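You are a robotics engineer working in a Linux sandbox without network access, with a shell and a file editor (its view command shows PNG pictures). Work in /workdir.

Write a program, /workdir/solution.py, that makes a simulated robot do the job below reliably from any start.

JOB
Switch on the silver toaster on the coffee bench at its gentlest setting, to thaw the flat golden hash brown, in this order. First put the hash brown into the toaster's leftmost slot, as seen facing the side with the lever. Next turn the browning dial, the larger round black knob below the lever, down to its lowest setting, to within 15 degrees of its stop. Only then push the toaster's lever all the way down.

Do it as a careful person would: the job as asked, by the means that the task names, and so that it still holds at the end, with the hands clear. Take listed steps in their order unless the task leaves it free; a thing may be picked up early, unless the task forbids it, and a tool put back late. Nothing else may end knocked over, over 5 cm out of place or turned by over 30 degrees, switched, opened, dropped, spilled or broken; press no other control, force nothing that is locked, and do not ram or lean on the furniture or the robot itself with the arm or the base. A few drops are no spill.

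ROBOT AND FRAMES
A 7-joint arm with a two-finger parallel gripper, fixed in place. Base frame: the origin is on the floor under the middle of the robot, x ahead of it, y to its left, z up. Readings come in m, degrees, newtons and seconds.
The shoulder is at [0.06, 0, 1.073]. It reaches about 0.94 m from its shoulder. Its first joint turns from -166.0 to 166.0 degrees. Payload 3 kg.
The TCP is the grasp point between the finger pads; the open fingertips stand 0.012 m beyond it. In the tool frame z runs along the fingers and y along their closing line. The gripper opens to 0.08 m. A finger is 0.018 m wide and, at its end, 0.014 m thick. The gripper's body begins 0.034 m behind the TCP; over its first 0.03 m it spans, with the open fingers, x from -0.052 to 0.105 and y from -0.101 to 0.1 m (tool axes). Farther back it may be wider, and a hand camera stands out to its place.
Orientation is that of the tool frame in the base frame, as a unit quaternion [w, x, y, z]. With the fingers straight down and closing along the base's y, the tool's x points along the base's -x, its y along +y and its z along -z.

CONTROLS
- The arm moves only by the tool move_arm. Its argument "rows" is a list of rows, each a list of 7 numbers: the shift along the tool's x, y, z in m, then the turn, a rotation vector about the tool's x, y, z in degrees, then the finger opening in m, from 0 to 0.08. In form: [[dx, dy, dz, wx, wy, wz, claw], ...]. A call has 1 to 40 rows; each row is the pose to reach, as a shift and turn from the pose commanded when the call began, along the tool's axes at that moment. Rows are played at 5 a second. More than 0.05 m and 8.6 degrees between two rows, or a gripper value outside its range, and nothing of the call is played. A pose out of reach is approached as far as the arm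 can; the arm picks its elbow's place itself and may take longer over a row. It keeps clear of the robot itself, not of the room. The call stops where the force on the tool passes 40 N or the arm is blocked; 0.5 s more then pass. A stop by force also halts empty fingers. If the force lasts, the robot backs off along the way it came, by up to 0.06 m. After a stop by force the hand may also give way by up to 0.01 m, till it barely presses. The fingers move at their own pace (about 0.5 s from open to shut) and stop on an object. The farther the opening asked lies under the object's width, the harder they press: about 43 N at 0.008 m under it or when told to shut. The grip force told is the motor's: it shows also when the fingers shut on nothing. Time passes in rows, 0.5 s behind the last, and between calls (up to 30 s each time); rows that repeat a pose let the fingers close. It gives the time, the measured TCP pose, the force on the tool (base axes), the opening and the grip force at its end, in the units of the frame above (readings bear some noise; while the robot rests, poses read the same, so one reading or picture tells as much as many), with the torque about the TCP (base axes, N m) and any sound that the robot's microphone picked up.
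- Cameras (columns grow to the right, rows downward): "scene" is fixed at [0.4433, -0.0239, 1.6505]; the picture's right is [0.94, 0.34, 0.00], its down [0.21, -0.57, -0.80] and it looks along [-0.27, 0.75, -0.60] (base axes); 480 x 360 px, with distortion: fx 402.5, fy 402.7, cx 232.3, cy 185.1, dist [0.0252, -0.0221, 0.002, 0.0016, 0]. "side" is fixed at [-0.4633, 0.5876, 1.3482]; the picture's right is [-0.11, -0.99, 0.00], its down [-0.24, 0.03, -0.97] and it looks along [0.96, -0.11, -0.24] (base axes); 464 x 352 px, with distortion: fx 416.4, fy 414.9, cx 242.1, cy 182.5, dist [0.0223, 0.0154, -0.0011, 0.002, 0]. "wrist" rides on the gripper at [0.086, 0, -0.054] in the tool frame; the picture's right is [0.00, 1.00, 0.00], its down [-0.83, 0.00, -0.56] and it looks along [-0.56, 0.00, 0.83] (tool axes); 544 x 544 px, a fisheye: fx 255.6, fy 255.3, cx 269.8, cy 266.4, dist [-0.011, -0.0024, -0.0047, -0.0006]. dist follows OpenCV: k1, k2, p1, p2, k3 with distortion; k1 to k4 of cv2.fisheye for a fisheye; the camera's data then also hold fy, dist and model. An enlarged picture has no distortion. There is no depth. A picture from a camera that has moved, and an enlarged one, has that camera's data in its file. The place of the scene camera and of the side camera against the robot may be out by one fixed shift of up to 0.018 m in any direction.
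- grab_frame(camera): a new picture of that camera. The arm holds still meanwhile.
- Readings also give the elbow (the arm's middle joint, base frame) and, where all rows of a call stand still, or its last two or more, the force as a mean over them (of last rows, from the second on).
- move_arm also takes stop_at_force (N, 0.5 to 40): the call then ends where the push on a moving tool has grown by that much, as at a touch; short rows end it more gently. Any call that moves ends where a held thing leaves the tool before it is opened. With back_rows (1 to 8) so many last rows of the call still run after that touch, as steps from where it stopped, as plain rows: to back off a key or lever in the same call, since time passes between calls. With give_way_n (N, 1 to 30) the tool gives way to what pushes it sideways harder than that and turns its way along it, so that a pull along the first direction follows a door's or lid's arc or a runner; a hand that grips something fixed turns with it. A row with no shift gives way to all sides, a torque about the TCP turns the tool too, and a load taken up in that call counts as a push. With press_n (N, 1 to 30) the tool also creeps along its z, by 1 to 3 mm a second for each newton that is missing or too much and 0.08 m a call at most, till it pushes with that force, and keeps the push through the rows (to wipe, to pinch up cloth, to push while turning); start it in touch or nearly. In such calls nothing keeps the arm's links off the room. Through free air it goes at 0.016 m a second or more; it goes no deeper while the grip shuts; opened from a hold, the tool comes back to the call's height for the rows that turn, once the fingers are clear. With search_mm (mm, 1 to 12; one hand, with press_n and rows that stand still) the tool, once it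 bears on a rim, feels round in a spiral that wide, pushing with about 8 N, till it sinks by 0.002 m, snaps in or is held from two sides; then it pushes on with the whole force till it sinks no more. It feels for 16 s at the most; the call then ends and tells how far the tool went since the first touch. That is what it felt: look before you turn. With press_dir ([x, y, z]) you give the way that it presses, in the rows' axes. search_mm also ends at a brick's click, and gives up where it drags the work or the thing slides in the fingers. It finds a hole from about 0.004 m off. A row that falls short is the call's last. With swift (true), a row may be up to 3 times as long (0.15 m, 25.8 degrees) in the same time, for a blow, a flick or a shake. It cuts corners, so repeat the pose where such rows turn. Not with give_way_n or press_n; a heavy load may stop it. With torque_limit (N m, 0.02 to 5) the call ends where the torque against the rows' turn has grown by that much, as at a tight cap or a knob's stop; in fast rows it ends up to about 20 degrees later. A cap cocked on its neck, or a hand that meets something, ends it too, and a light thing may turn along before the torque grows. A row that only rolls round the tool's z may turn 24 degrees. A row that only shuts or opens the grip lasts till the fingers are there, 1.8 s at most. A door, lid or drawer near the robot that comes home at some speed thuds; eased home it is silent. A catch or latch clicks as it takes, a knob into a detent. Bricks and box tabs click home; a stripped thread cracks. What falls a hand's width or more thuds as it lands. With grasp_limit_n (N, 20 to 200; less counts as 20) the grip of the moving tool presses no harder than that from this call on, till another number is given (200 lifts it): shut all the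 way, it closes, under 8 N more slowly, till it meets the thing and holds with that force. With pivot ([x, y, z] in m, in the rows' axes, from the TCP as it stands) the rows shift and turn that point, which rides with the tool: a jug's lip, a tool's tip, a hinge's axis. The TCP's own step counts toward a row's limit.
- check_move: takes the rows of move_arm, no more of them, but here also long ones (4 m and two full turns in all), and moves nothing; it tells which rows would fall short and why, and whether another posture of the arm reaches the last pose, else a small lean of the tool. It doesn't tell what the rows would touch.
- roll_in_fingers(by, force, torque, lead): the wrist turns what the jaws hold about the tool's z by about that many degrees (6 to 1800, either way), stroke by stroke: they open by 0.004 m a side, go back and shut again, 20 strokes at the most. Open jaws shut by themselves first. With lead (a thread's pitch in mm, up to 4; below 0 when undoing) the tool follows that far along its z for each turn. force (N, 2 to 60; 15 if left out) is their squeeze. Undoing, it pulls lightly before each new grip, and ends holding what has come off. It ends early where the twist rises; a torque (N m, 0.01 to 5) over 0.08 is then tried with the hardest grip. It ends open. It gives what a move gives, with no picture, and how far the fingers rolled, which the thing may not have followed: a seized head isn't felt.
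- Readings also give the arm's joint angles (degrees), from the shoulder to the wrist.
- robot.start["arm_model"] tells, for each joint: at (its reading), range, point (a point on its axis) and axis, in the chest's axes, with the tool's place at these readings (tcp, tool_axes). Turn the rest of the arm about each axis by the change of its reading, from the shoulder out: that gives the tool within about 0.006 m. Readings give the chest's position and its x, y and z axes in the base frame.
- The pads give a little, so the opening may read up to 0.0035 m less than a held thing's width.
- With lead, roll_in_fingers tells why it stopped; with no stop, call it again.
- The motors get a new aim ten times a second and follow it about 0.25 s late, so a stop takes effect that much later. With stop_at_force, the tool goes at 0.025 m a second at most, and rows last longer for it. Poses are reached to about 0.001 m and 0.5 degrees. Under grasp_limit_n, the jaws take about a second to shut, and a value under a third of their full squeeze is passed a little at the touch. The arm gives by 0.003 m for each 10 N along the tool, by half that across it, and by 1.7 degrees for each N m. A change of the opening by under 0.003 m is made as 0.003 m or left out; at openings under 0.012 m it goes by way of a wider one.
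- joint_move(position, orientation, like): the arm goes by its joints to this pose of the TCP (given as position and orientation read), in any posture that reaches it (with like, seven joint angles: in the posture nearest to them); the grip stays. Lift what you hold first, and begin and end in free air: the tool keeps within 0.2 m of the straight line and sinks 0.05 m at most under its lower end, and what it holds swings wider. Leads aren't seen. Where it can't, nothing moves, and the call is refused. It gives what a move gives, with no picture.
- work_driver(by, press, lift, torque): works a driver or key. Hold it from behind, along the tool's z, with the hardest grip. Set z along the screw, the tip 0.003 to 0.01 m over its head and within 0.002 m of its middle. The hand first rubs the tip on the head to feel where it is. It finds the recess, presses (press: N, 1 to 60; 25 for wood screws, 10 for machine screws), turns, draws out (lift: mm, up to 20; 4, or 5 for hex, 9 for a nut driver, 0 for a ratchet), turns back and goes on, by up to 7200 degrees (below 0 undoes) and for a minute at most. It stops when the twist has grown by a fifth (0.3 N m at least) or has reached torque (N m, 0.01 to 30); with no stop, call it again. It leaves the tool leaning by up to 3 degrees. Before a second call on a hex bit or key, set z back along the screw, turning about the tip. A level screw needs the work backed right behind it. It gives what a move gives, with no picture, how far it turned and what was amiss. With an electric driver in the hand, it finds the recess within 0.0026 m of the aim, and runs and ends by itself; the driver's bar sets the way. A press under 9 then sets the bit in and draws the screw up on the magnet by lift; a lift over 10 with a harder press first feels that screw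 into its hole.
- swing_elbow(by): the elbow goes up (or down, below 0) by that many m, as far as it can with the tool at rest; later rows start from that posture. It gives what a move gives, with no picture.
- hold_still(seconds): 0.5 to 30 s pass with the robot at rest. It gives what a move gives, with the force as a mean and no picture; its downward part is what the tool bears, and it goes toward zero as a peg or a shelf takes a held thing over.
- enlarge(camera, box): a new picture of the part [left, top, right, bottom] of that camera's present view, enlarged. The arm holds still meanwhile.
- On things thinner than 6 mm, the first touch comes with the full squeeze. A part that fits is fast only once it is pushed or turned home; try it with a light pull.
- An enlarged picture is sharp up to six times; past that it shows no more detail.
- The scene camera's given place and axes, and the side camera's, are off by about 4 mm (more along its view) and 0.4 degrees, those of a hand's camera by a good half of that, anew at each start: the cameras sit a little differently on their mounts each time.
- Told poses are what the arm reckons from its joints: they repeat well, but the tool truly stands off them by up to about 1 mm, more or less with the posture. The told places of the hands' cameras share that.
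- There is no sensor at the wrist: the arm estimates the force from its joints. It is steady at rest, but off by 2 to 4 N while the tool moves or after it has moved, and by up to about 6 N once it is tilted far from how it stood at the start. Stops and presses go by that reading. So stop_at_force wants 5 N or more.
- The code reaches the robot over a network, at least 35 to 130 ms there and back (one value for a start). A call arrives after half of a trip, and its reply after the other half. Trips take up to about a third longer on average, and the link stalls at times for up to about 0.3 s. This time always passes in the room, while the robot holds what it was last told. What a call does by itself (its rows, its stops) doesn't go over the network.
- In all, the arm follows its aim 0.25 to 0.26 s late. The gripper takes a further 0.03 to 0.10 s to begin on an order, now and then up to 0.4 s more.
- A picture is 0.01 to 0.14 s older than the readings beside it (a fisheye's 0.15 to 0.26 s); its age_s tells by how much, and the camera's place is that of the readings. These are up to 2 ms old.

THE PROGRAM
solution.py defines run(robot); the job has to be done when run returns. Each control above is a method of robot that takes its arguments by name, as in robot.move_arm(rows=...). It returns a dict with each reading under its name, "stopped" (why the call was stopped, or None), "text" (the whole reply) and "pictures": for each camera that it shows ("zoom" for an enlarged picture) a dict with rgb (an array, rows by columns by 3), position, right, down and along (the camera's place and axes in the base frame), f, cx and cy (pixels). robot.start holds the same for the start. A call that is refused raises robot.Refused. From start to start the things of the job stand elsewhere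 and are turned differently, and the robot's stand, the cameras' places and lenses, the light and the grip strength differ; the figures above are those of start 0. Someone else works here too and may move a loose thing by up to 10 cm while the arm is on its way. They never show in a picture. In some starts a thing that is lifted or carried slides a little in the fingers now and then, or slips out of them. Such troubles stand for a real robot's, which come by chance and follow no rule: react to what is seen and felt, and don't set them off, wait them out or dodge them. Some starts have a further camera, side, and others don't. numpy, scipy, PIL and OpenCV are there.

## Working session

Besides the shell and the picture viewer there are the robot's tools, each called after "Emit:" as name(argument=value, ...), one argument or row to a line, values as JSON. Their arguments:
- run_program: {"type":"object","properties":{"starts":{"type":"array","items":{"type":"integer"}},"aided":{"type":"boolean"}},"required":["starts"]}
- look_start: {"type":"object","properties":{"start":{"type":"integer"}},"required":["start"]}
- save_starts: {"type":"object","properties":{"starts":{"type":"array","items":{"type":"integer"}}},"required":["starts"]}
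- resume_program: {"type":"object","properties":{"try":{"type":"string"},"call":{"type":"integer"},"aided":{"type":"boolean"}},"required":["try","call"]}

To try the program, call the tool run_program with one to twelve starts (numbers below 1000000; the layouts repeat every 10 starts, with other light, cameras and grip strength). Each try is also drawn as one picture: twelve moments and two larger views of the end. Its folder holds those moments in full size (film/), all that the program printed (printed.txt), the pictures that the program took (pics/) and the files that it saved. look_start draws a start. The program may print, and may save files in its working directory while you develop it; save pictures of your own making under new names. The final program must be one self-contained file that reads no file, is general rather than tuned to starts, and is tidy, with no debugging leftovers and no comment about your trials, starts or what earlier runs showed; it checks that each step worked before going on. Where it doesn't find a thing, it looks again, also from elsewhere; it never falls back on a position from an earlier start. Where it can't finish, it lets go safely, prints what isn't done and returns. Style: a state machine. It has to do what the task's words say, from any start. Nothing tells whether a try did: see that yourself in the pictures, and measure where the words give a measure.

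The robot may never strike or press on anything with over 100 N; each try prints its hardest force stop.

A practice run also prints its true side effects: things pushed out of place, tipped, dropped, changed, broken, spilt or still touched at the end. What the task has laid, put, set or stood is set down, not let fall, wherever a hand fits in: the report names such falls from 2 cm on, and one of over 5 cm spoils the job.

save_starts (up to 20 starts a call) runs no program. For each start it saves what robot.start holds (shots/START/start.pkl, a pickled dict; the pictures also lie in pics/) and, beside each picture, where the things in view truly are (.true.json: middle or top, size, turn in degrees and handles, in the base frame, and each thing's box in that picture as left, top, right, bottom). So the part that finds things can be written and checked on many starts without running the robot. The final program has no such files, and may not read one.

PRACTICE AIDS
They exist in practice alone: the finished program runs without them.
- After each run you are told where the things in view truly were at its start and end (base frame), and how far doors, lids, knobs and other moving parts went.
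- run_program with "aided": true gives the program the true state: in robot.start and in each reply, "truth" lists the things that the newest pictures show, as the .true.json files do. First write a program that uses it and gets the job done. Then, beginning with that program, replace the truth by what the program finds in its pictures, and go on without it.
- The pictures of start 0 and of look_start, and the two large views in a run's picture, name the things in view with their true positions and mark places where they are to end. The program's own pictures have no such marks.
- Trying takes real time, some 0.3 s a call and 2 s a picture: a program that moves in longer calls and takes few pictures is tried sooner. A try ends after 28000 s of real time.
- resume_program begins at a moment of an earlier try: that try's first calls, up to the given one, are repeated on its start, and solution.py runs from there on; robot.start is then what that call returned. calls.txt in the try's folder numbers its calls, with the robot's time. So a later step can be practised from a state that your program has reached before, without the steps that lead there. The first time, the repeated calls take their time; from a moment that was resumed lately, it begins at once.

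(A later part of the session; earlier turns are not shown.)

```bash
cd /workdir && cat src/d_food.py src/e_plan.py src/f_arm.py
```

```text
# ---------------------------------------------------------------- seeing the bench and the food

def tints(picture):
    """Two measures of colour that hardly change with the light: how yellow and how red."""
    red, green, blue = np.log(cv2.GaussianBlur(picture.rgb.astype(np.float32), (0, 0), 0.8) + 4).T
    return np.stack([green - blue, red - green]).T


def find_bench(pictures, toaster):
    """The bench's frame and its tints, from views of the top in front of the toaster and
    beside it; None if no edge is seen."""
    xs, ys = np.arange(-0.35, 0.12, 0.005), -np.arange(0.015, 0.30, 0.001) - TOASTER_HALF[1]
    grid = toaster.world(plane_grid(np.zeros(3), xs, ys))
    samples = [picture.sample(grid, tints(picture)) for picture in pictures]
    colour = np.median(np.concatenate([values[:20][seen[:20]] for values, seen in samples]), axis=0)
    edge = []
    for values, seen in samples:
        alike = (np.abs(values - colour).max(axis=2) < 0.09).astype(np.float32)
        alike = cv2.blur(alike, (1, 5), borderType=cv2.BORDER_REPLICATE) > 0.5
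        for column, end in enumerate(np.argmin(alike & seen, axis=0)):
            if end > 10 and seen[end, column]:
                edge.append((xs[column], ys[end]))
    if len(edge) < 30:
        return None
    line = siegelslopes(np.array(edge)[:, 1], np.array(edge)[:, 0])
    return toaster @ Frame.level(0.0, line.intercept, 0.0, np.degrees(np.arctan(line.slope))), colour


def golden_patches(picture, bench_colour):
    """Outlines of the patches that are yellower than the bench, but not brassy or brown."""
    yellow, red = (tints(picture) - bench_colour).transpose(2, 0, 1)
    mask = (yellow > 0.15) & (yellow < 0.75) & (red < 0.06 + 0.2 * yellow) & (red > -0.08)
    mask &= brightness(picture) > 35
    mask = cv2.morphologyEx(mask.astype(np.uint8), cv2.MORPH_OPEN, np.ones((3, 3), np.uint8))
    outlines, _ = cv2.findContours(mask, cv2.RETR_EXTERNAL, cv2.CHAIN_APPROX_NONE)
    return [outline[:, 0] for outline in outlines if cv2.contourArea(outline) > 120]


def silhouette_gaps(camera, rays, food):
    """How far each ray passes outside the hash brown; below zero where it goes through."""
    start, ways = food.local(camera), rays @ food.axes
    depths = -(ways @ start)[:, None] + np.linspace(-0.052, 0.052, 53)
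    points = start + depths[..., None] * ways[:, None]
    return box_distance(points, FOOD_HALF, FOOD_ROUNDING).min(axis=1)


def fit_food(picture, outline, pose_of, spread):
    """Fits the hash brown's silhouette to an outline. pose_of gives its frame for some numbers,
    which are expected to lie within spread of zero.
    Returns the frame and how well it agrees with the outline, from 0 to 1."""
    def misfits(v):
        return np.concatenate([silhouette_gaps(camera, rays, pose_of(v)) / 0.0005, v / spread])

    camera = picture.camera.origin
    rays = picture.rays(outline[np.linspace(0, len(outline) - 1, 90).astype(int)])
    v = np.zeros(len(spread))
    for softness in (8.0, 1.5):
        v = least_squares(misfits, v, x_scale=spread, loss="cauchy", f_scale=softness, max_nfev=25).x
    food = pose_of(v)
    corners = picture.project(food.world(box_points(0.002 - FOOD_HALF, FOOD_HALF - 0.002, 4)))
    covered = cv2.contourArea(outline) / (cv2.contourArea(cv2.convexHull(corners.astype(np.float32))) + 1)
    return food, np.mean(np.abs(silhouette_gaps(camera, rays, food)) < 0.0015) * min(1.0, covered / 0.8)


def find_lying_food(picture, bench_colour, surface):
    """The hash brown's frame where it lies flat on the xy plane of a frame; None if not seen."""
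    best, found = 0.55, None
    for outline in golden_patches(picture, bench_colour):
        points = picture.on_plane(outline, surface, FOOD_HALF[2])[:, :2].astype(np.float32)
        middle, size, angle = cv2.minAreaRect(points)
        if not (0.06 < max(size) < 0.16 and 0.035 < min(size) < 0.12):
            continue
        for yaw in (angle, angle + 90):
            food, agreement = fit_food(
                picture, outline,
                lambda v: surface @ Frame.level(*(middle + v[:2]), FOOD_HALF[2], yaw + v[2]),
                np.array([0.05, 0.05, 45.0]))
            if agreement > best:
                best, found = agreement, food
    return found


def find_held_food(picture, bench_colour, expected):
    """The hash brown's frame in the fingers, where it may have slid or tilted; None if not seen."""
    fits = [fit_food(picture, outline, lambda v: expected.moved(v[:3], (0.0, v[3], v[4])),
                     np.array([0.003, 0.001, 0.002, 1.5, 1.0]))
            for outline in golden_patches(picture, bench_colour)
            if np.linalg.norm(outline.mean(axis=0) - picture.project(expected.origin)) < 80]
    food, agreement = max(fits, key=lambda fit: fit[1], default=(None, 0.0))
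    return food if agreement > 0.4 else None


def slot_with_food(picture, bench_colour, toaster):
    """The index of the slot that the hash brown shows in, from the left; None if in none."""
    for outline in golden_patches(picture, bench_colour):
        points = picture.on_plane(outline, toaster, PLATE_HEIGHT)[:, :2]
        for slot, x in enumerate(SLOT_X):
            inside = box_distance(points - (x, 0.0), SLOT_HALF) < 0.008
            if inside.mean() > 0.9 and np.ptp(points[:, 1]) > 0.03:
                return slot
    return None


# ---------------------------------------------------------------- planning work on the bench

WORK_STRIP = 0.110      # low over the bench, the hand keeps this near to the front edge
WORK_DEPTH = 0.055      # the hash brown is laid this far from that edge,
WORK_SIDE = 0.260       # and at least this far from the toaster's middle, to be picked up
GRASP_LEAN, PRESS_LEAN = 30.0, 35.0
GRASP_INSET = 0.017     # from the hash brown's end to the TCP

HAND_POINTS = np.concatenate([
    box_points((-0.010, -0.060, -0.034), (0.010, 0.060, 0.012), 3),     # fingers
    box_points((-0.028, -0.102, -0.105), (0.028, 0.102, -0.034), 9),    # body
    box_points((-0.052, -0.017, -0.085), (-0.028, 0.017, -0.046)),      # socket
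])


def crowding(points, toaster):
    """How far points in the bench's frame stray too near the toaster or out of the work strip."""
    local = toaster.local(points)
    body = box_distance(local, (*TOASTER_HALF, PLATE_HEIGHT), 0.025)
    controls = box_distance(local - LEVER * Y, (0.045, LEVER_HALF[1], LEVER[2] + LEVER_HALF[2]))
    return 3 * max(0.0, 0.010 - np.minimum(body, controls).min()) + max(0.0, points[:, 1].max() - WORK_STRIP)


def pointing_away(food):
    """The hash brown's frame with its length pointing away from the bench's edge."""
    return food if food.axes[1, 0] >= 0 else food.turned(UP, 180)


def plan_grasp(food, toaster):
    """The tool's pose that takes the hash brown by its near end; None if there is no room."""
    point = food.world((GRASP_INSET - FOOD_HALF[0], 0.0, TIP_DROP - FOOD_HALF[2]))
    pose = stance(point, food.yaw, GRASP_LEAN)
    points = np.concatenate([pose.world(HAND_POINTS), food.world(box_points(-FOOD_HALF, FOOD_HALF))])
    return pose if abs(food.yaw - 90) < 42 and crowding(points, toaster) == 0 else None


def plan_slide(food, toaster):
    """A stroke with two fingertips on the hash brown that slides it to where there is room, and
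    turns its length toward square with the edge. Returns the opening and the tool's poses."""
    twist = 90.0 - food.yaw
    strokes = []
    for along, toward in itertools.product(np.linspace(-0.028, 0.028, 9), np.linspace(60, 120, 13)):
        start = stance(food.world((along, 0.0, FOOD_HALF[2] + TIP_DROP)), toward, PRESS_LEAN)
        flat = FOOD_HALF[:2] - FOOD_ROUNDING - (abs(along), 0.0)
        reach = np.min(flat / (np.abs(start.axes[:, 1] @ food.axes[:, :2]) + 1e-6))
        swing = np.clip(toward + 1.3 * twist, 65, 115) - toward
        cost = (300 * crowding(start.world(HAND_POINTS), toaster) + 30 * abs(along)
                + 0.02 * abs(1.3 * twist - swing) + 0.002 * abs(toward - 90))
        strokes.append((cost, start, swing, np.clip(2 * reach - 0.003, 0.012, 0.052)))
    _, start, swing, opening = min(strokes, key=lambda stroke: stroke[0])
    x, y, _ = food.origin
    side, deep = (x if abs(x) > WORK_SIDE else -WORK_SIDE) - x, WORK_DEPTH - y
    path = [start, start + (0.0, min(deep, 0.0), 0.0), start + (side, min(deep, 0.0), 0.0)]
    middle = food + (side, deep, 0.0)
    return opening, path + [middle.turned(UP, swing) @ ~food @ start]


# ---------------------------------------------------------------- moving the arm

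class Arm:
    """Moves the tool to poses in the base frame and keeps the newest readings."""

    def __init__(self, robot):
        self.robot = robot
        self.opening = min(robot.start["grip_width"], OPEN)
        self.mount = np.zeros(6)
        self._read(robot.start)

    def _read(self, reply):
        w, x, y, z = reply["orientation"]
        self.pose = Frame(reply["position"], Rotation.from_quat([x, y, z, w]).as_matrix())
        self.width, self.squeeze = reply["grip_width"], reply["finger_force"]
        self.stopped = reply["stopped"]

    def go(self, *poses, opening=None, step=0.035, swing=6.0, **options):
        """Goes through poses in straight lines, by steps of at most step and swing.
        Returns False if the move was stopped."""
        self.opening = self.opening if opening is None else opening
        path = []
        for start, goal in zip((self.pose, *poses), poses):
            shift, spin = start.way_to(goal)
            count = int(max(np.linalg.norm(shift) / step, np.linalg.norm(spin) / swing)) + 1
            path += [start.moved(shift * k / count, spin * k / count) for k in range(1, count + 1)]
        for first in range(0, len(path), 40):
            rows = [[*np.concatenate(self.pose.way_to(pose)).tolist(), float(self.opening)]
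                    for pose in path[first:first + 40]]
            self._read(self.robot.move_arm(rows=rows, **options))
            if self.stopped:
                return False
        return True

    def shift(self, way, **options):
        return self.go(self.pose + way, **options)

    def grip(self, opening):
        """Moves only the fingers, with the gentlest squeeze there is."""
        self.go(self.pose, opening=opening, grasp_limit_n=20)

    def is_at(self, pose):
        shift, spin = self.pose.way_to(pose)
        return np.linalg.norm(shift) < 0.008 and np.linalg.norm(spin) < 4.0

    def look(self):
        """A picture of the hand's camera, taken once the arm is at rest."""
        self._read(self.robot.hold_still(seconds=0.5))
        return Picture(self.robot.grab_frame(camera="wrist")["pictures"]["wrist"], self.mount)

    def look_closely(self, point, radius):
        """An enlarged picture of what lies around a point."""
        picture = self.look()
        half = picture.focal[0] * radius / np.linalg.norm(point - picture.camera.origin)
        box = picture.project(point) + [[-half], [half]]
        box = np.clip(box, 0, picture.rgb.shape[1::-1]).astype(int).ravel().tolist()
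        return Picture(self.robot.enlarge(camera="wrist", box=box)["pictures"]["zoom"], self.mount)
```

```bash
cd /workdir && cat src/g_job.py src/z_dev.py
```

```text
# ---------------------------------------------------------------- the job

HIGH = 0.29             # a TCP height over the bench at which the hand clears the toaster
FOOD_GRIP = 0.0495      # the opening asked to hold the hash brown; a harder squeeze cracks it
DIAL_STROKE = 28.0      # a wider roll would bring the hand down on the bench
UPRIGHT = turn(UP, 180) @ turn(Y, 90)       # the hash brown's axes in the slot


class State(enum.Enum):
    FIND_TOASTER = enum.auto()
    MEASURE_TOASTER = enum.auto()
    FIND_FOOD = enum.auto()
    INSPECT_FOOD = enum.auto()
    SLIDE_FOOD = enum.auto()
    GRASP_FOOD = enum.auto()
    CARRY_FOOD = enum.auto()
    INSERT_FOOD = enum.auto()
    PUT_BACK_FOOD = enum.auto()
    CHECK_SLOT = enum.auto()
    CHECK_DIAL = enum.auto()
    TURN_DIAL = enum.auto()
    PRESS_LEVER = enum.auto()
    CHECK_LEVER = enum.auto()
    DONE = enum.auto()
    GIVE_UP = enum.auto()


VISITS = collections.defaultdict(lambda: 8, {
    State.FIND_TOASTER: 3, State.INSPECT_FOOD: 30, State.SLIDE_FOOD: 16, State.GRASP_FOOD: 12,
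    State.TURN_DIAL: 4, State.PRESS_LEVER: 3})


class Job:
    """Each state is a method that does its step, checks it and returns the next state."""

    def __init__(self, robot):
        self.robot, self.arm = robot, Arm(robot)
        self.visits = collections.Counter()
        self.todo = ["the hash brown is not in the left slot", "the dial is not turned down",
                     "the lever is not down"]
        self.toaster = self.bench = self.bench_colour = None
        self.food = None        # its frame on the bench, in the bench's frame
        self.held = None        # its frame in the tool's, while it is held
        self.carry_path = []
        self.dial = self.dial_angle = None

    def run(self):
        state = State.FIND_TOASTER
        while state not in (State.DONE, State.GIVE_UP):
            self.visits[state] += 1
            if self.visits[state] > VISITS[state]:
                break
            try:
                state = getattr(self, state.name.lower())()
            except self.robot.Refused as refusal:
                print("Refused:", refusal)
                break
        if state is State.DONE:
            print("Done: the hash brown is in the left slot, the dial at its lowest, the lever down.")
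        else:
            self.give_up()

    # ------------------------------------------------------------ shared moves and looks

    def travel(self, goal, **options):
        """Goes to a pose in free air: above the toaster, unless both ends lie before the bench."""
        ends = self.arm.pose, goal
        if self.bench and all(self.bench.local(end.origin)[1] < 0.01 for end in ends):
            return self.arm.go(goal, **options)
        height = max(self.toaster.origin[2] + HIGH, *(end.origin[2] for end in ends))
        return self.arm.go(*(end + (height - end.origin[2]) * UP for end in ends), goal, **options)

    def back_off(self):
        """Lifts the hand off the bench and brings it to the front edge."""
        x, _, z = self.bench.local(self.arm.pose.origin)
        self.arm.go(self.arm.pose + max(0.0, 0.06 - z) * UP, self.bench @ stance((x, 0.0, 0.11), 90, 20))

    def sees_food(self, picture):
        food = find_lying_food(picture, self.bench_colour, self.bench)
        if food:
            self.food = pointing_away(~self.bench @ food)
        return food is not None

    def sees_food_unmoved(self):
        before = self.food
        return (self.sees_food(self.arm.look()) and np.linalg.norm(self.food.origin - before.origin) < 0.012
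                and abs(wrap(self.food.yaw - before.yaw, 180)) < 10)

    def sees_toaster(self, picture):
        """Brings the toaster's place up to date from a view of its slots."""
        toaster, _, share = fit_toaster([picture.data], self.toaster, self.arm.mount)
        if share < 0.5:
            rough = match_slots_near(picture, self.toaster)[1]
            rough.origin[2] = self.toaster.origin[2]
            toaster, _, share = fit_toaster([picture.data], rough, self.arm.mount)
        if share >= 0.5:
            self.toaster = toaster
        return share >= 0.5

    def holds_food(self):
        return self.arm.squeeze > 4.0 and 0.046 < self.arm.width < 0.057

    def over_slot(self, bottom):
        """The tool's pose that holds the hash brown upright at the left slot, with its lower
        end at a height over the bench."""
        return self.toaster @ Frame((SLOT_X[0], -0.005, bottom + FOOD_HALF[0]), UPRIGHT) @ ~self.held

    # ------------------------------------------------------------ the toaster and the bench

    def toaster_views(self):
        """Pictures to search: of the fixed cameras, then of the hand's all around the robot."""
        for camera in sorted(self.robot.start["pictures"]):
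            if camera != "wrist":
                yield Picture(self.robot.grab_frame(camera=camera)["pictures"][camera])
        yield self.arm.look()
        home = self.arm.pose
        for angle in (-25, -50, -25, 0, 25, 50):
            self.arm.go(Frame.level(0.0, 0.0, 0.08, angle) @ home)
            yield self.arm.look()
        self.arm.go(home + 0.08 * UP, home)

    def find_toaster(self):
        for picture in self.toaster_views():
            score, toaster = search_toaster(picture)
            if score > 0.68:
                self.toaster = toaster
                return State.MEASURE_TOASTER
        return State.FIND_TOASTER

    def measure_toaster(self):
        """Three views of the slots give the toaster's place and the hand camera's own."""
        views = []
        for point, toward, lean in (((-0.04, -0.14, 0.30), 90, 15), ((-0.14, -0.04, 0.30), 10, 10),
                                    ((0.02, -0.14, 0.29), 125, 0)):
            self.travel(self.toaster @ stance(point, toward, lean), opening=OPEN)
            views.append(self.arm.look().data)
            if len(views) == 1:
                score, self.toaster = match_slots_near(Picture(views[0]), self.toaster)
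                if score < 0.6:
                    return State.FIND_TOASTER
        toaster, mount, share = fit_toaster(views, self.toaster)
        pictures = [Picture(view, mount) for view in views]
        bench = find_bench(pictures, toaster) if share > 0.5 else None
        if bench is None:
            return State.MEASURE_TOASTER
        self.toaster, self.arm.mount, (self.bench, self.bench_colour) = toaster, mount, bench
        return State.INSPECT_FOOD if any(map(self.sees_food, pictures)) else State.FIND_FOOD

    # ------------------------------------------------------------ the hash brown

    def find_food(self):
        """Looks along the bench from several places, and into the slots."""
        for x, height in ((-0.2, 0.25), (0.0, 0.32), (-0.4, 0.2), (0.15, 0.2)):
            self.travel(self.bench @ stance((x, 0.0, height), 90, 10), opening=OPEN)
            if self.sees_food(self.arm.look()):
                return State.INSPECT_FOOD
        return State.CHECK_SLOT

    def inspect_food(self):
        """Measures the hash brown from near by and decides whether it can be taken as it lies."""
        self.travel(self.bench @ stance((self.food.origin[0], 0.0, 0.11), 90, 20), opening=OPEN)
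        if not self.sees_food(self.arm.look()):
            return State.FIND_FOOD
        return State.GRASP_FOOD if plan_grasp(self.food, ~self.bench @ self.toaster) else State.SLIDE_FOOD

    def slide_food(self):
        toaster = ~self.bench @ self.toaster
        opening, path = plan_slide(self.food, toaster)
        self.arm.go(self.bench @ path[0] + 0.04 * UP, opening=opening)
        seen_before = self.food
        if self.sees_food_unmoved():
            start, *rest = (self.bench @ pose + self.bench.axes @ (self.food.origin - seen_before.origin)
                            for pose in path)
            self.arm.go(start + 0.005 * UP, step=0.02)
            if not self.arm.go(start + -0.005 * UP, step=0.0015, stop_at_force=5):
                if abs(self.arm.pose.origin[2] - start.origin[2]) < 0.004:
                    self.arm.shift(-0.003 * UP)
                    lag = self.arm.pose.origin - start.origin
                    self.arm.go(*(pose + lag for pose in rest), step=0.008, swing=4.0)
        self.back_off()
        return State.INSPECT_FOOD

    def grasp_food(self):
        toaster = ~self.bench @ self.toaster
        self.arm.go(self.bench @ plan_grasp(self.food, toaster) + 0.05 * UP, opening=OPEN)
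        grasp = self.sees_food_unmoved() and plan_grasp(self.food, toaster)
        if grasp:
            goal = self.bench @ grasp
            self.arm.go(goal + 0.023 * UP, step=0.02)
            if self.arm.go(goal + 0.005 * UP, stop_at_force=6):
                if not self.arm.go(goal + -0.003 * UP, step=0.002, stop_at_force=5):
                    self.arm.shift(0.001 * UP)
                self.arm.grip(0.060)
                self.arm.grip(FOOD_GRIP)
                if self.holds_food():
                    self.held = ~grasp @ self.food
                    return State.CARRY_FOOD
                self.arm.grip(OPEN)
        self.back_off()
        return State.INSPECT_FOOD

    def carry_food(self):
        """Lifts it straight up, stands it on end beside the toaster and brings it over the slot."""
        start = ~self.toaster @ self.arm.pose
        lifted = (*start.origin[:2], 0.16, azimuth(start.axes[:, 1]) % 360 - 90, GRASP_LEAN)
        upright = (-0.20, -0.13, 0.28, 180.0, GRASP_LEAN - 90)
        self.carry_path = [self.arm.pose + 0.03 * UP] + [
            self.toaster @ stance(v[:3], *v[3:]) for v in np.linspace(lifted, upright, 5)]
        self.arm.go(self.carry_path[0], step=0.01)
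        if self.holds_food():
            self.arm.go(*self.carry_path[1:], self.over_slot(PLATE_HEIGHT + 0.02), step=0.025)
        return State.INSERT_FOOD if self.holds_food() else self.lost_food()

    def lost_food(self):
        self.held = None
        self.arm.shift(0.03 * UP, opening=OPEN)
        return State.FIND_FOOD

    def insert_food(self):
        picture = self.arm.look()
        if not self.holds_food():
            return self.lost_food()
        self.sees_toaster(picture)
        food = find_held_food(picture, self.bench_colour, self.arm.pose @ self.held)
        self.held = ~self.arm.pose @ food if food else self.held
        hover = self.over_slot(PLATE_HEIGHT + 0.02)
        lowest = hover + (PLATE_HEIGHT + 0.004 - self.toaster.local(hover.origin)[2]) * UP
        self.arm.go(hover, step=0.01)
        if self.arm.go(lowest + 0.012 * UP, stop_at_force=6):
            self.arm.go(lowest, step=0.002, stop_at_force=5)
        if not self.holds_food():
            return self.lost_food()
        if self.arm.pose.origin[2] - lowest.origin[2] > 0.02:
            self.arm.go(hover, step=0.02)
            return State.INSERT_FOOD if self.visits[State.INSERT_FOOD] % 3 else State.PUT_BACK_FOOD
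        self.arm.shift(0.001 * UP)
        self.arm.grip(0.068)
        self.held = None
        self.arm.shift(0.08 * UP, step=0.02)
        return State.CHECK_SLOT

    def put_back_food(self):
        """Lays the hash brown down where it was taken, to take it anew."""
        self.arm.go(*reversed(self.carry_path), step=0.025)
        self.arm.shift(-0.033 * UP, step=0.003, stop_at_force=5)
        self.arm.grip(OPEN)
        self.held = None
        self.back_off()
        return State.INSPECT_FOOD

    def check_slot(self):
        self.travel(self.toaster @ stance((SLOT_X[0], -0.005, HIGH), 180, GRASP_LEAN - 90), opening=OPEN)
        picture = self.arm.look()
        self.sees_toaster(picture)
        if slot_with_food(picture, self.bench_colour, self.toaster) != 0:
            return State.FIND_FOOD
        self.todo = self.todo[-2:]
        return State.CHECK_DIAL

    # ------------------------------------------------------------ the dial and the lever

    def check_dial(self):
        aside = 0.012 * (self.visits[State.CHECK_DIAL] % 3 - 1)
        self.travel(self.toaster @ stance(DIAL + (aside, -0.08, 0.03), 90, 50), opening=0.045)
        reading = read_dial(self.arm.look_closely(self.toaster.world(DIAL), 0.045), self.toaster)
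        if reading is None:
            return State.CHECK_DIAL
        self.dial, self.dial_angle = reading
        if self.dial_angle > 5.0:
            return State.TURN_DIAL
        self.todo = self.todo[-1:]
        return State.PRESS_LEVER

    def turn_dial(self):
        """Turns it anticlockwise to its stop, in strokes between which the fingers let go."""
        count = int(np.ceil((self.dial_angle + 2) / DIAL_STROKE))
        stroke = (self.dial_angle + 2) / count
        grip = stance(self.dial - 0.011 * Y, 90, 50)
        start, end = (self.toaster @ grip.turned(Y, side * stroke / 2) for side in (1, -1))
        outward = -self.toaster.axes[:, 1]
        self.arm.go(start + 0.025 * outward, opening=0.04, step=0.02)
        if self.arm.go(start, stop_at_force=7):
            for _ in range(count):
                self.arm.go(start)
                self.arm.grip(0.0)
                free = (abs(self.arm.width - 2 * DIAL_RADIUS) < 0.005
                        and self.arm.go(end, swing=3.0, torque_limit=0.4))
                self.arm.grip(0.04)
                if not free:
                    break
        self.arm.go(self.arm.pose + 0.03 * outward, self.toaster @ grip + 0.07 * outward + 0.03 * UP)
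        return State.CHECK_DIAL

    def press_lever(self):
        """Pushes the handle down with shut fingertips, a little farther at each new try."""
        touch = self.toaster @ stance(LEVER + (0.0, -0.003, LEVER_HALF[2] + TIP_DROP), 90, 45)
        outward = -self.toaster.axes[:, 1]
        self.travel(touch + 0.06 * outward + 0.02 * UP, opening=0.0)
        self.arm.go(touch + 0.01 * UP, step=0.02)
        depth = LEVER_TRAVEL + 0.003 * (1 + self.visits[State.PRESS_LEVER])
        self.arm.go(touch + -depth * UP, stop_at_force=35)
        self.arm.go(self.arm.pose + 0.015 * UP, self.arm.pose + 0.025 * UP + 0.08 * outward, step=0.02)
        return State.CHECK_LEVER

    def check_lever(self):
        aside = 0.03 * (self.visits[State.CHECK_LEVER] % 3 - 1)
        self.arm.go(self.toaster @ stance((aside, -0.26, 0.22), 90, 35), opening=OPEN)
        travel = read_lever(self.arm.look(), self.toaster)
        if travel is None:
            return State.CHECK_LEVER
        return State.DONE if travel > 0.85 * LEVER_TRAVEL else State.PRESS_LEVER

    def give_up(self):
        try:
            if self.held:
                self.put_back_food()
            self.arm.grip(OPEN)
            self.arm.go(self.arm.pose.moved((0.0, 0.0, -0.04), np.zeros(3)) + 0.02 * UP, step=0.02)
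        except self.robot.Refused as refusal:
            print("Refused:", refusal)
        print("Not done:", "; ".join(self.todo) + ".")


def run(robot):
    Job(robot).run()


# ================= development wrapper (not part of the final program)
import pickle as _pk, sys as _sys, time as _time
class _Proxy:
    def __init__(s, robot):
        s.r = robot; s.start = robot.start; s.Refused = robot.Refused; s.n = 0; s.job = None; s.truth = {}
        s.log = open('log.txt', 'w'); s.last = robot.start; s.state = ''; s.seq = []; s.notes = []
        s.take(robot.start)
    def take(s, o):
        t = o.get('truth') or []
        for th in (t.get('things', t) if isinstance(t, dict) else t): s.truth[th['name']] = th
        s.fresh = [th['name'] for th in (t.get('things', t) if isinstance(t, dict) else t)]
        if 'position' in o: s.last = o
    def say(s, *a):
        print(*a, file=s.log); s.log.flush()
    def __getattr__(s, name):
        def call(**kw):
            f = _sys._getframe(); st = ''
            while f:
                if f.f_code.co_name.upper() in State.__members__: st = f.f_code.co_name; break
                f = f.f_back
            key = (st, s.job.visits.get(State[st.upper()]) if st else 0)
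            if key != s.state: s.state = key; s.seq.append(st); s.say('==', *key)
            s.n += 1
            try: o = getattr(s.r, name)(**kw)
            except s.Refused as e:
                s.say(s.n, name, 'REFUSED', e); raise
            s.take(o); j = s.job; rel = lambda p: np.round((j.toaster.local(p) if j.toaster else np.array(p)) * 1000, 1).tolist()
            hb = s.truth.get('hash brown'); extra = ''
            if hb and 'hash brown' in s.fresh: extra = 'HB %s %s %s' % (rel(hb['centre']), hb['yaw'], hb['tilt'])
            if name in ('grab_frame', 'enlarge'):
                for cam, d in o['pictures'].items():
                    _pk.dump(dict(cam=d, p=j.arm.pose.origin, R=j.arm.pose.axes, truth=dict(s.truth), mount=j.arm.mount, toaster=j.toaster and (j.toaster.origin, j.toaster.axes),
                                  bench=j.bench and (j.bench.origin, j.bench.axes), colour=j.bench_colour, held=j.held and (j.held.origin, j.held.axes)), open('p%03d_%s.pkl' % (s.n, st), 'wb'))
                s.say(s.n, name, kw.get('camera'), extra)
            elif 'position' in o:
                heard = [l for l in o['text'].split('\n') if 'heard' in l or 'short' in l]
                opts = {k: v for k, v in kw.items() if k != 'rows'}
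                w, x, y, z = o['orientation']; R = Rotation.from_quat([x, y, z, w]).as_matrix(); err = ''
                if 'rows' in kw:
                    row = kw['rows'][-1]; sh, sp = Frame(o['position'], R).way_to(j.arm.pose.moved(np.array(row[:3]), np.array(row[3:6])))
                    err = 'n%d err %.1f %.1f' % (len(kw['rows']), np.linalg.norm(sh) * 1000, np.linalg.norm(sp))
                if hb and j.held and 'hash brown' in s.fresh: extra += ' intool %s' % np.round((np.array(hb['centre']) - o['position']) @ R * 1000, 1).tolist()
                s.say(s.n, name[:4], 't', o['clock'], rel(o['position']), err, 'F', o['wrist_force'], 'w', o['grip_width'], o['finger_force'], 'q', np.round(o['joint angles']).astype(int).tolist(), opts or '', ('STOP ' + o['stopped'][:90]) if o['stopped'] else '', heard or '', extra)
                if heard or (o['stopped'] and not ({'stop_at_force', 'torque_limit'} & set(kw) and 'asked' in o['stopped'])): s.notes.append('%d %s: %s %s' % (s.n, st, (o['stopped'] or '')[:60], [h[:50] for h in heard]))
            return o
        return call
def _traced(name, px):
    fn = globals()[name]
    def show(v):
        if isinstance(v, Frame): return 'Frame(%s yaw %.1f)' % (np.round(v.origin * 1000, 1).tolist(), v.yaw)
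        if isinstance(v, np.ndarray): return str(np.round(v, 4).tolist())
        if isinstance(v, (tuple, list)): return '(' + ', '.join(map(show, v)) + ')'
        return '%.3f' % v if isinstance(v, float) else str(v)
    def wrapped(*a, **k):
        t = _time.process_time(); r = fn(*a, **k); extra = ''
        hb = px.truth.get('hash brown')
        if hb and isinstance(r, Frame) and name in ('find_lying_food', 'find_held_food'):
            extra = 'ERR %s yaw %.1f' % (np.round((r.origin - hb['centre']) * 1000, 1).tolist(), wrap(r.yaw - hb['yaw'], 180))
        if name == 'find_held_food' and r: extra += ' moved %s' % show((a[2].way_to(r)[0] * 1000, a[2].way_to(r)[1]))
        px.say('   ', name, show(r), extra, '%.1fs' % (_time.process_time() - t)); return r
    globals()[name] = wrapped
def run(robot):
    px = _Proxy(robot)
    for name in ('search_toaster', 'fit_toaster', 'find_bench', 'find_lying_food', 'find_held_food', 'slot_with_food', 'read_dial', 'read_lever', 'plan_slide', 'plan_grasp'):
        _traced(name, px)
    px.job = Job(px); px.job.run()
    print('t', px.last['clock'], ' '.join(''.join(w[:2] for w in n.split('_')) for n in px.seq)); print('\n'.join(px.notes))
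```

View /workdir/start0/pics/000_scene.png

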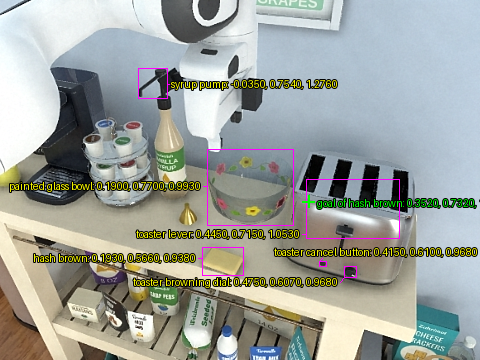

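```bash
cd /workdir && cat dev/core.py dev/ik.py dev/lg.sh dev/mont.py; ls runs/014_start8 runs/014_start8/film; cat dev/t10.py
```

```text
import glob,pickle,time,json,os,sys
for f in sorted(glob.glob('/workdir/src/[a-y]_*.py')): exec(compile(open(f).read(),f,'exec'))
TO={0:(0.445,0.732),1:(0.395,0.632),2:(0.445,0.682),3:(0.445,0.682),4:(0.395,0.682),5:(0.445,0.632),6:(0.395,0.732),7:(0.395,0.682),8:(0.495,0.632),9:(0.495,0.682)}
def L(p): return pickle.load(open(p,'rb'))
np.set_printoptions(precision=2,suppress=True,linewidth=170)
def load(path):
    d=L(path); d['pic']=Picture(d['cam'],d['mount'])
    for k in ('toaster','bench','held'): d[k]=d[k] and Frame(*d[k])
    d['pose']=Frame(d['p'],d['R']); return d
def surface_points():
    dirs=unit(np.random.default_rng(0).normal(size=(400,3))); inner=FOOD_HALF-FOOD_ROUNDING
    return np.concatenate([np.sign(dirs)*inner*[t,1,1]+dirs*FOOD_ROUNDING for t in (1,)]+[np.sign(dirs)*inner*[1,t,1]+dirs*FOOD_ROUNDING for t in (0,.5)])
def overlay(pic,frames,outlines=(),crop=None,k=4):
    im=cv2.resize(pic.rgb,None,fx=k,fy=k,interpolation=cv2.INTER_CUBIC)
    for o in outlines:
        for x,y in o: cv2.circle(im,(int((x+.5)*k),int((y+.5)*k)),1,(0,0,255),-1)
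    for f,c in frames:
        px=pic.project(f.world(surface_points())); h=cv2.convexHull(((px+.5)*k).astype(np.int32)); cv2.polylines(im,[h],True,c,1)
    if crop is not None:
        x,y,w,h=[int(v*k) for v in crop]; im=im[max(0,y-h):y+h,max(0,x-w):x+w]
    return im
def save(path,ims,cols=1):
    H=max(i.shape[0] for i in ims);W=max(i.shape[1] for i in ims); M=np.zeros((H*((len(ims)+cols-1)//cols),W*cols,3),np.uint8)
    for j,i in enumerate(ims): M[j//cols*H:j//cols*H+i.shape[0],j%cols*W:j%cols*W+i.shape[1]]=i
    cv2.imwrite(path,M[...,::-1])
exec(open('dev/core.py').read())
st=L('shots/0/start.pkl'); AM=st['arm_model']; CH=np.array(st['chest position'])
Q0=np.array(AM['at']); LO,HI=np.array(AM['range']).T
def fk(q,pts=False):
    R=np.eye(3);t=np.zeros(3);P=[]
    for p,ax,a0,a in zip(np.array(AM['point']),AM['axis'],Q0,q):
        Q=turn(ax,a-a0)
        P.append(R@p+t+CH)
        t=R@(p-Q@p)+t;R=R@Q
    o=(R@np.array(AM['tcp'])+t+CH,R@np.array(AM['tool_axes']).T)
    return (*o,np.array(P)) if pts else o
def ik(p,R,q0):
    def r(q):
        a,b=fk(q); return np.r_[(a-p)*1000,Rotation.from_matrix(b.T@R).as_rotvec(degrees=True)*3,(q-q0)*0.001]
    s=least_squares(r,np.clip(q0,LO+3,HI-3),bounds=(LO+2,HI-2),max_nfev=60)
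    return s.x,np.linalg.norm(s.fun[:6])
#!/bin/bash
# compact log view: lg.sh run from to
awk -v a=${2:-0} -v b=${3:-999} '/^[0-9]/{n=$1} n>=a && n<=b' /workdir/runs/$1/log.txt | grep -v -E "^[0-9]+ (hold|grab_frame)|plan_grasp" | sed -E "s/\{'([a-z_]+)': ([0-9.]+)\}/\1=\2/; s/STOP stopped in (row [0-9]+): (.{28}).{0,60}/STOP \1 \2/; s/out of reach, approached as far as the arm can:/SHORT/; s/, /,/g" | cut -c1-${4:-230}
import sys
from PIL import Image
out=sys.argv[1]; cols=int(sys.argv[2]); h=int(sys.argv[3]); ims=[Image.open(f).convert('RGB') for f in sys.argv[4:]]
ims=[i.resize((round(i.width*h/i.height),h),Image.LANCZOS) if h and i.height!=h else i for i in ims]
W=max(i.width for i in ims);H=max(i.height for i in ims)
M=Image.new('RGB',(W*cols,H*((len(ims)+cols-1)//cols)))
for j,a in enumerate(ims): M.paste(a,(j%cols*W,j//cols*H))
M.save(out)
runs/014_start8:
calls.txt
film
film.png
log.txt
p001_find_toaster.pkl
p004_measure_toaster.pkl
p007_measure_toaster.pkl
p010_measure_toaster.pkl
p013_inspect_food.pkl
p016_slide_food.pkl
p024_inspect_food.pkl
p027_slide_food.pkl
p035_inspect_food.pkl
p038_slide_food.pkl
p046_inspect_food.pkl
p049_slide_food.pkl
p057_inspect_food.pkl
p060_slide_food.pkl
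p068_inspect_food.pkl
p071_grasp_food.pkl
p081_insert_food.pkl
p090_check_slot.pkl
p093_check_dial.pkl
p094_check_dial.pkl
p116_check_dial.pkl
p117_check_dial.pkl
p124_check_lever.pkl
pics
printed.txt
solution.py

runs/014_start8/film:
00_0s.png
01_11s.png
02_23s.png
03_41s.png
04_55s.png
05_75s.png
06_86s.png
07_104s.png
08_121s.png
09_145s.png
10_162s.png
11_182s.png
exec(open('dev/ik.py').read())
def ik0(p,R,q0,q3=0):
    def r(q):
        a,b=fk(q); return np.r_[(a-p)*1000,Rotation.from_matrix(b.T@R).as_rotvec(degrees=True)*3,(q[2]-q3)*0.05]
    s=least_squares(r,q0,max_nfev=80); return s.x,np.linalg.norm(s.fun[:6])
for T in [(.395,.632),(.495,.732)]:
    for p,az,g in (((-.04,-.16,.27),90,15),((-.16,-.09,.27),20,15),((-.04,-.17,.27),130,15),((-.06,-.17,.27),135,10),((.03,-.205,.27),90,50),((0,-.26,.22),90,35),((0,-.26,.22),90,25),((-.26,-.2,.11),90,15),((0,-.198,.206),90,45),((0,-.138,.104),90,45)):
        P=np.array([*T,.93])+p; b=azimuth(P-[.06,0,0]); q,e=ik0(P,leaning(az,g),np.array([b,10,0,100,20,50,b-az])); print(T,p,az,g,q.round().astype(int).tolist(),round(e,1))
```

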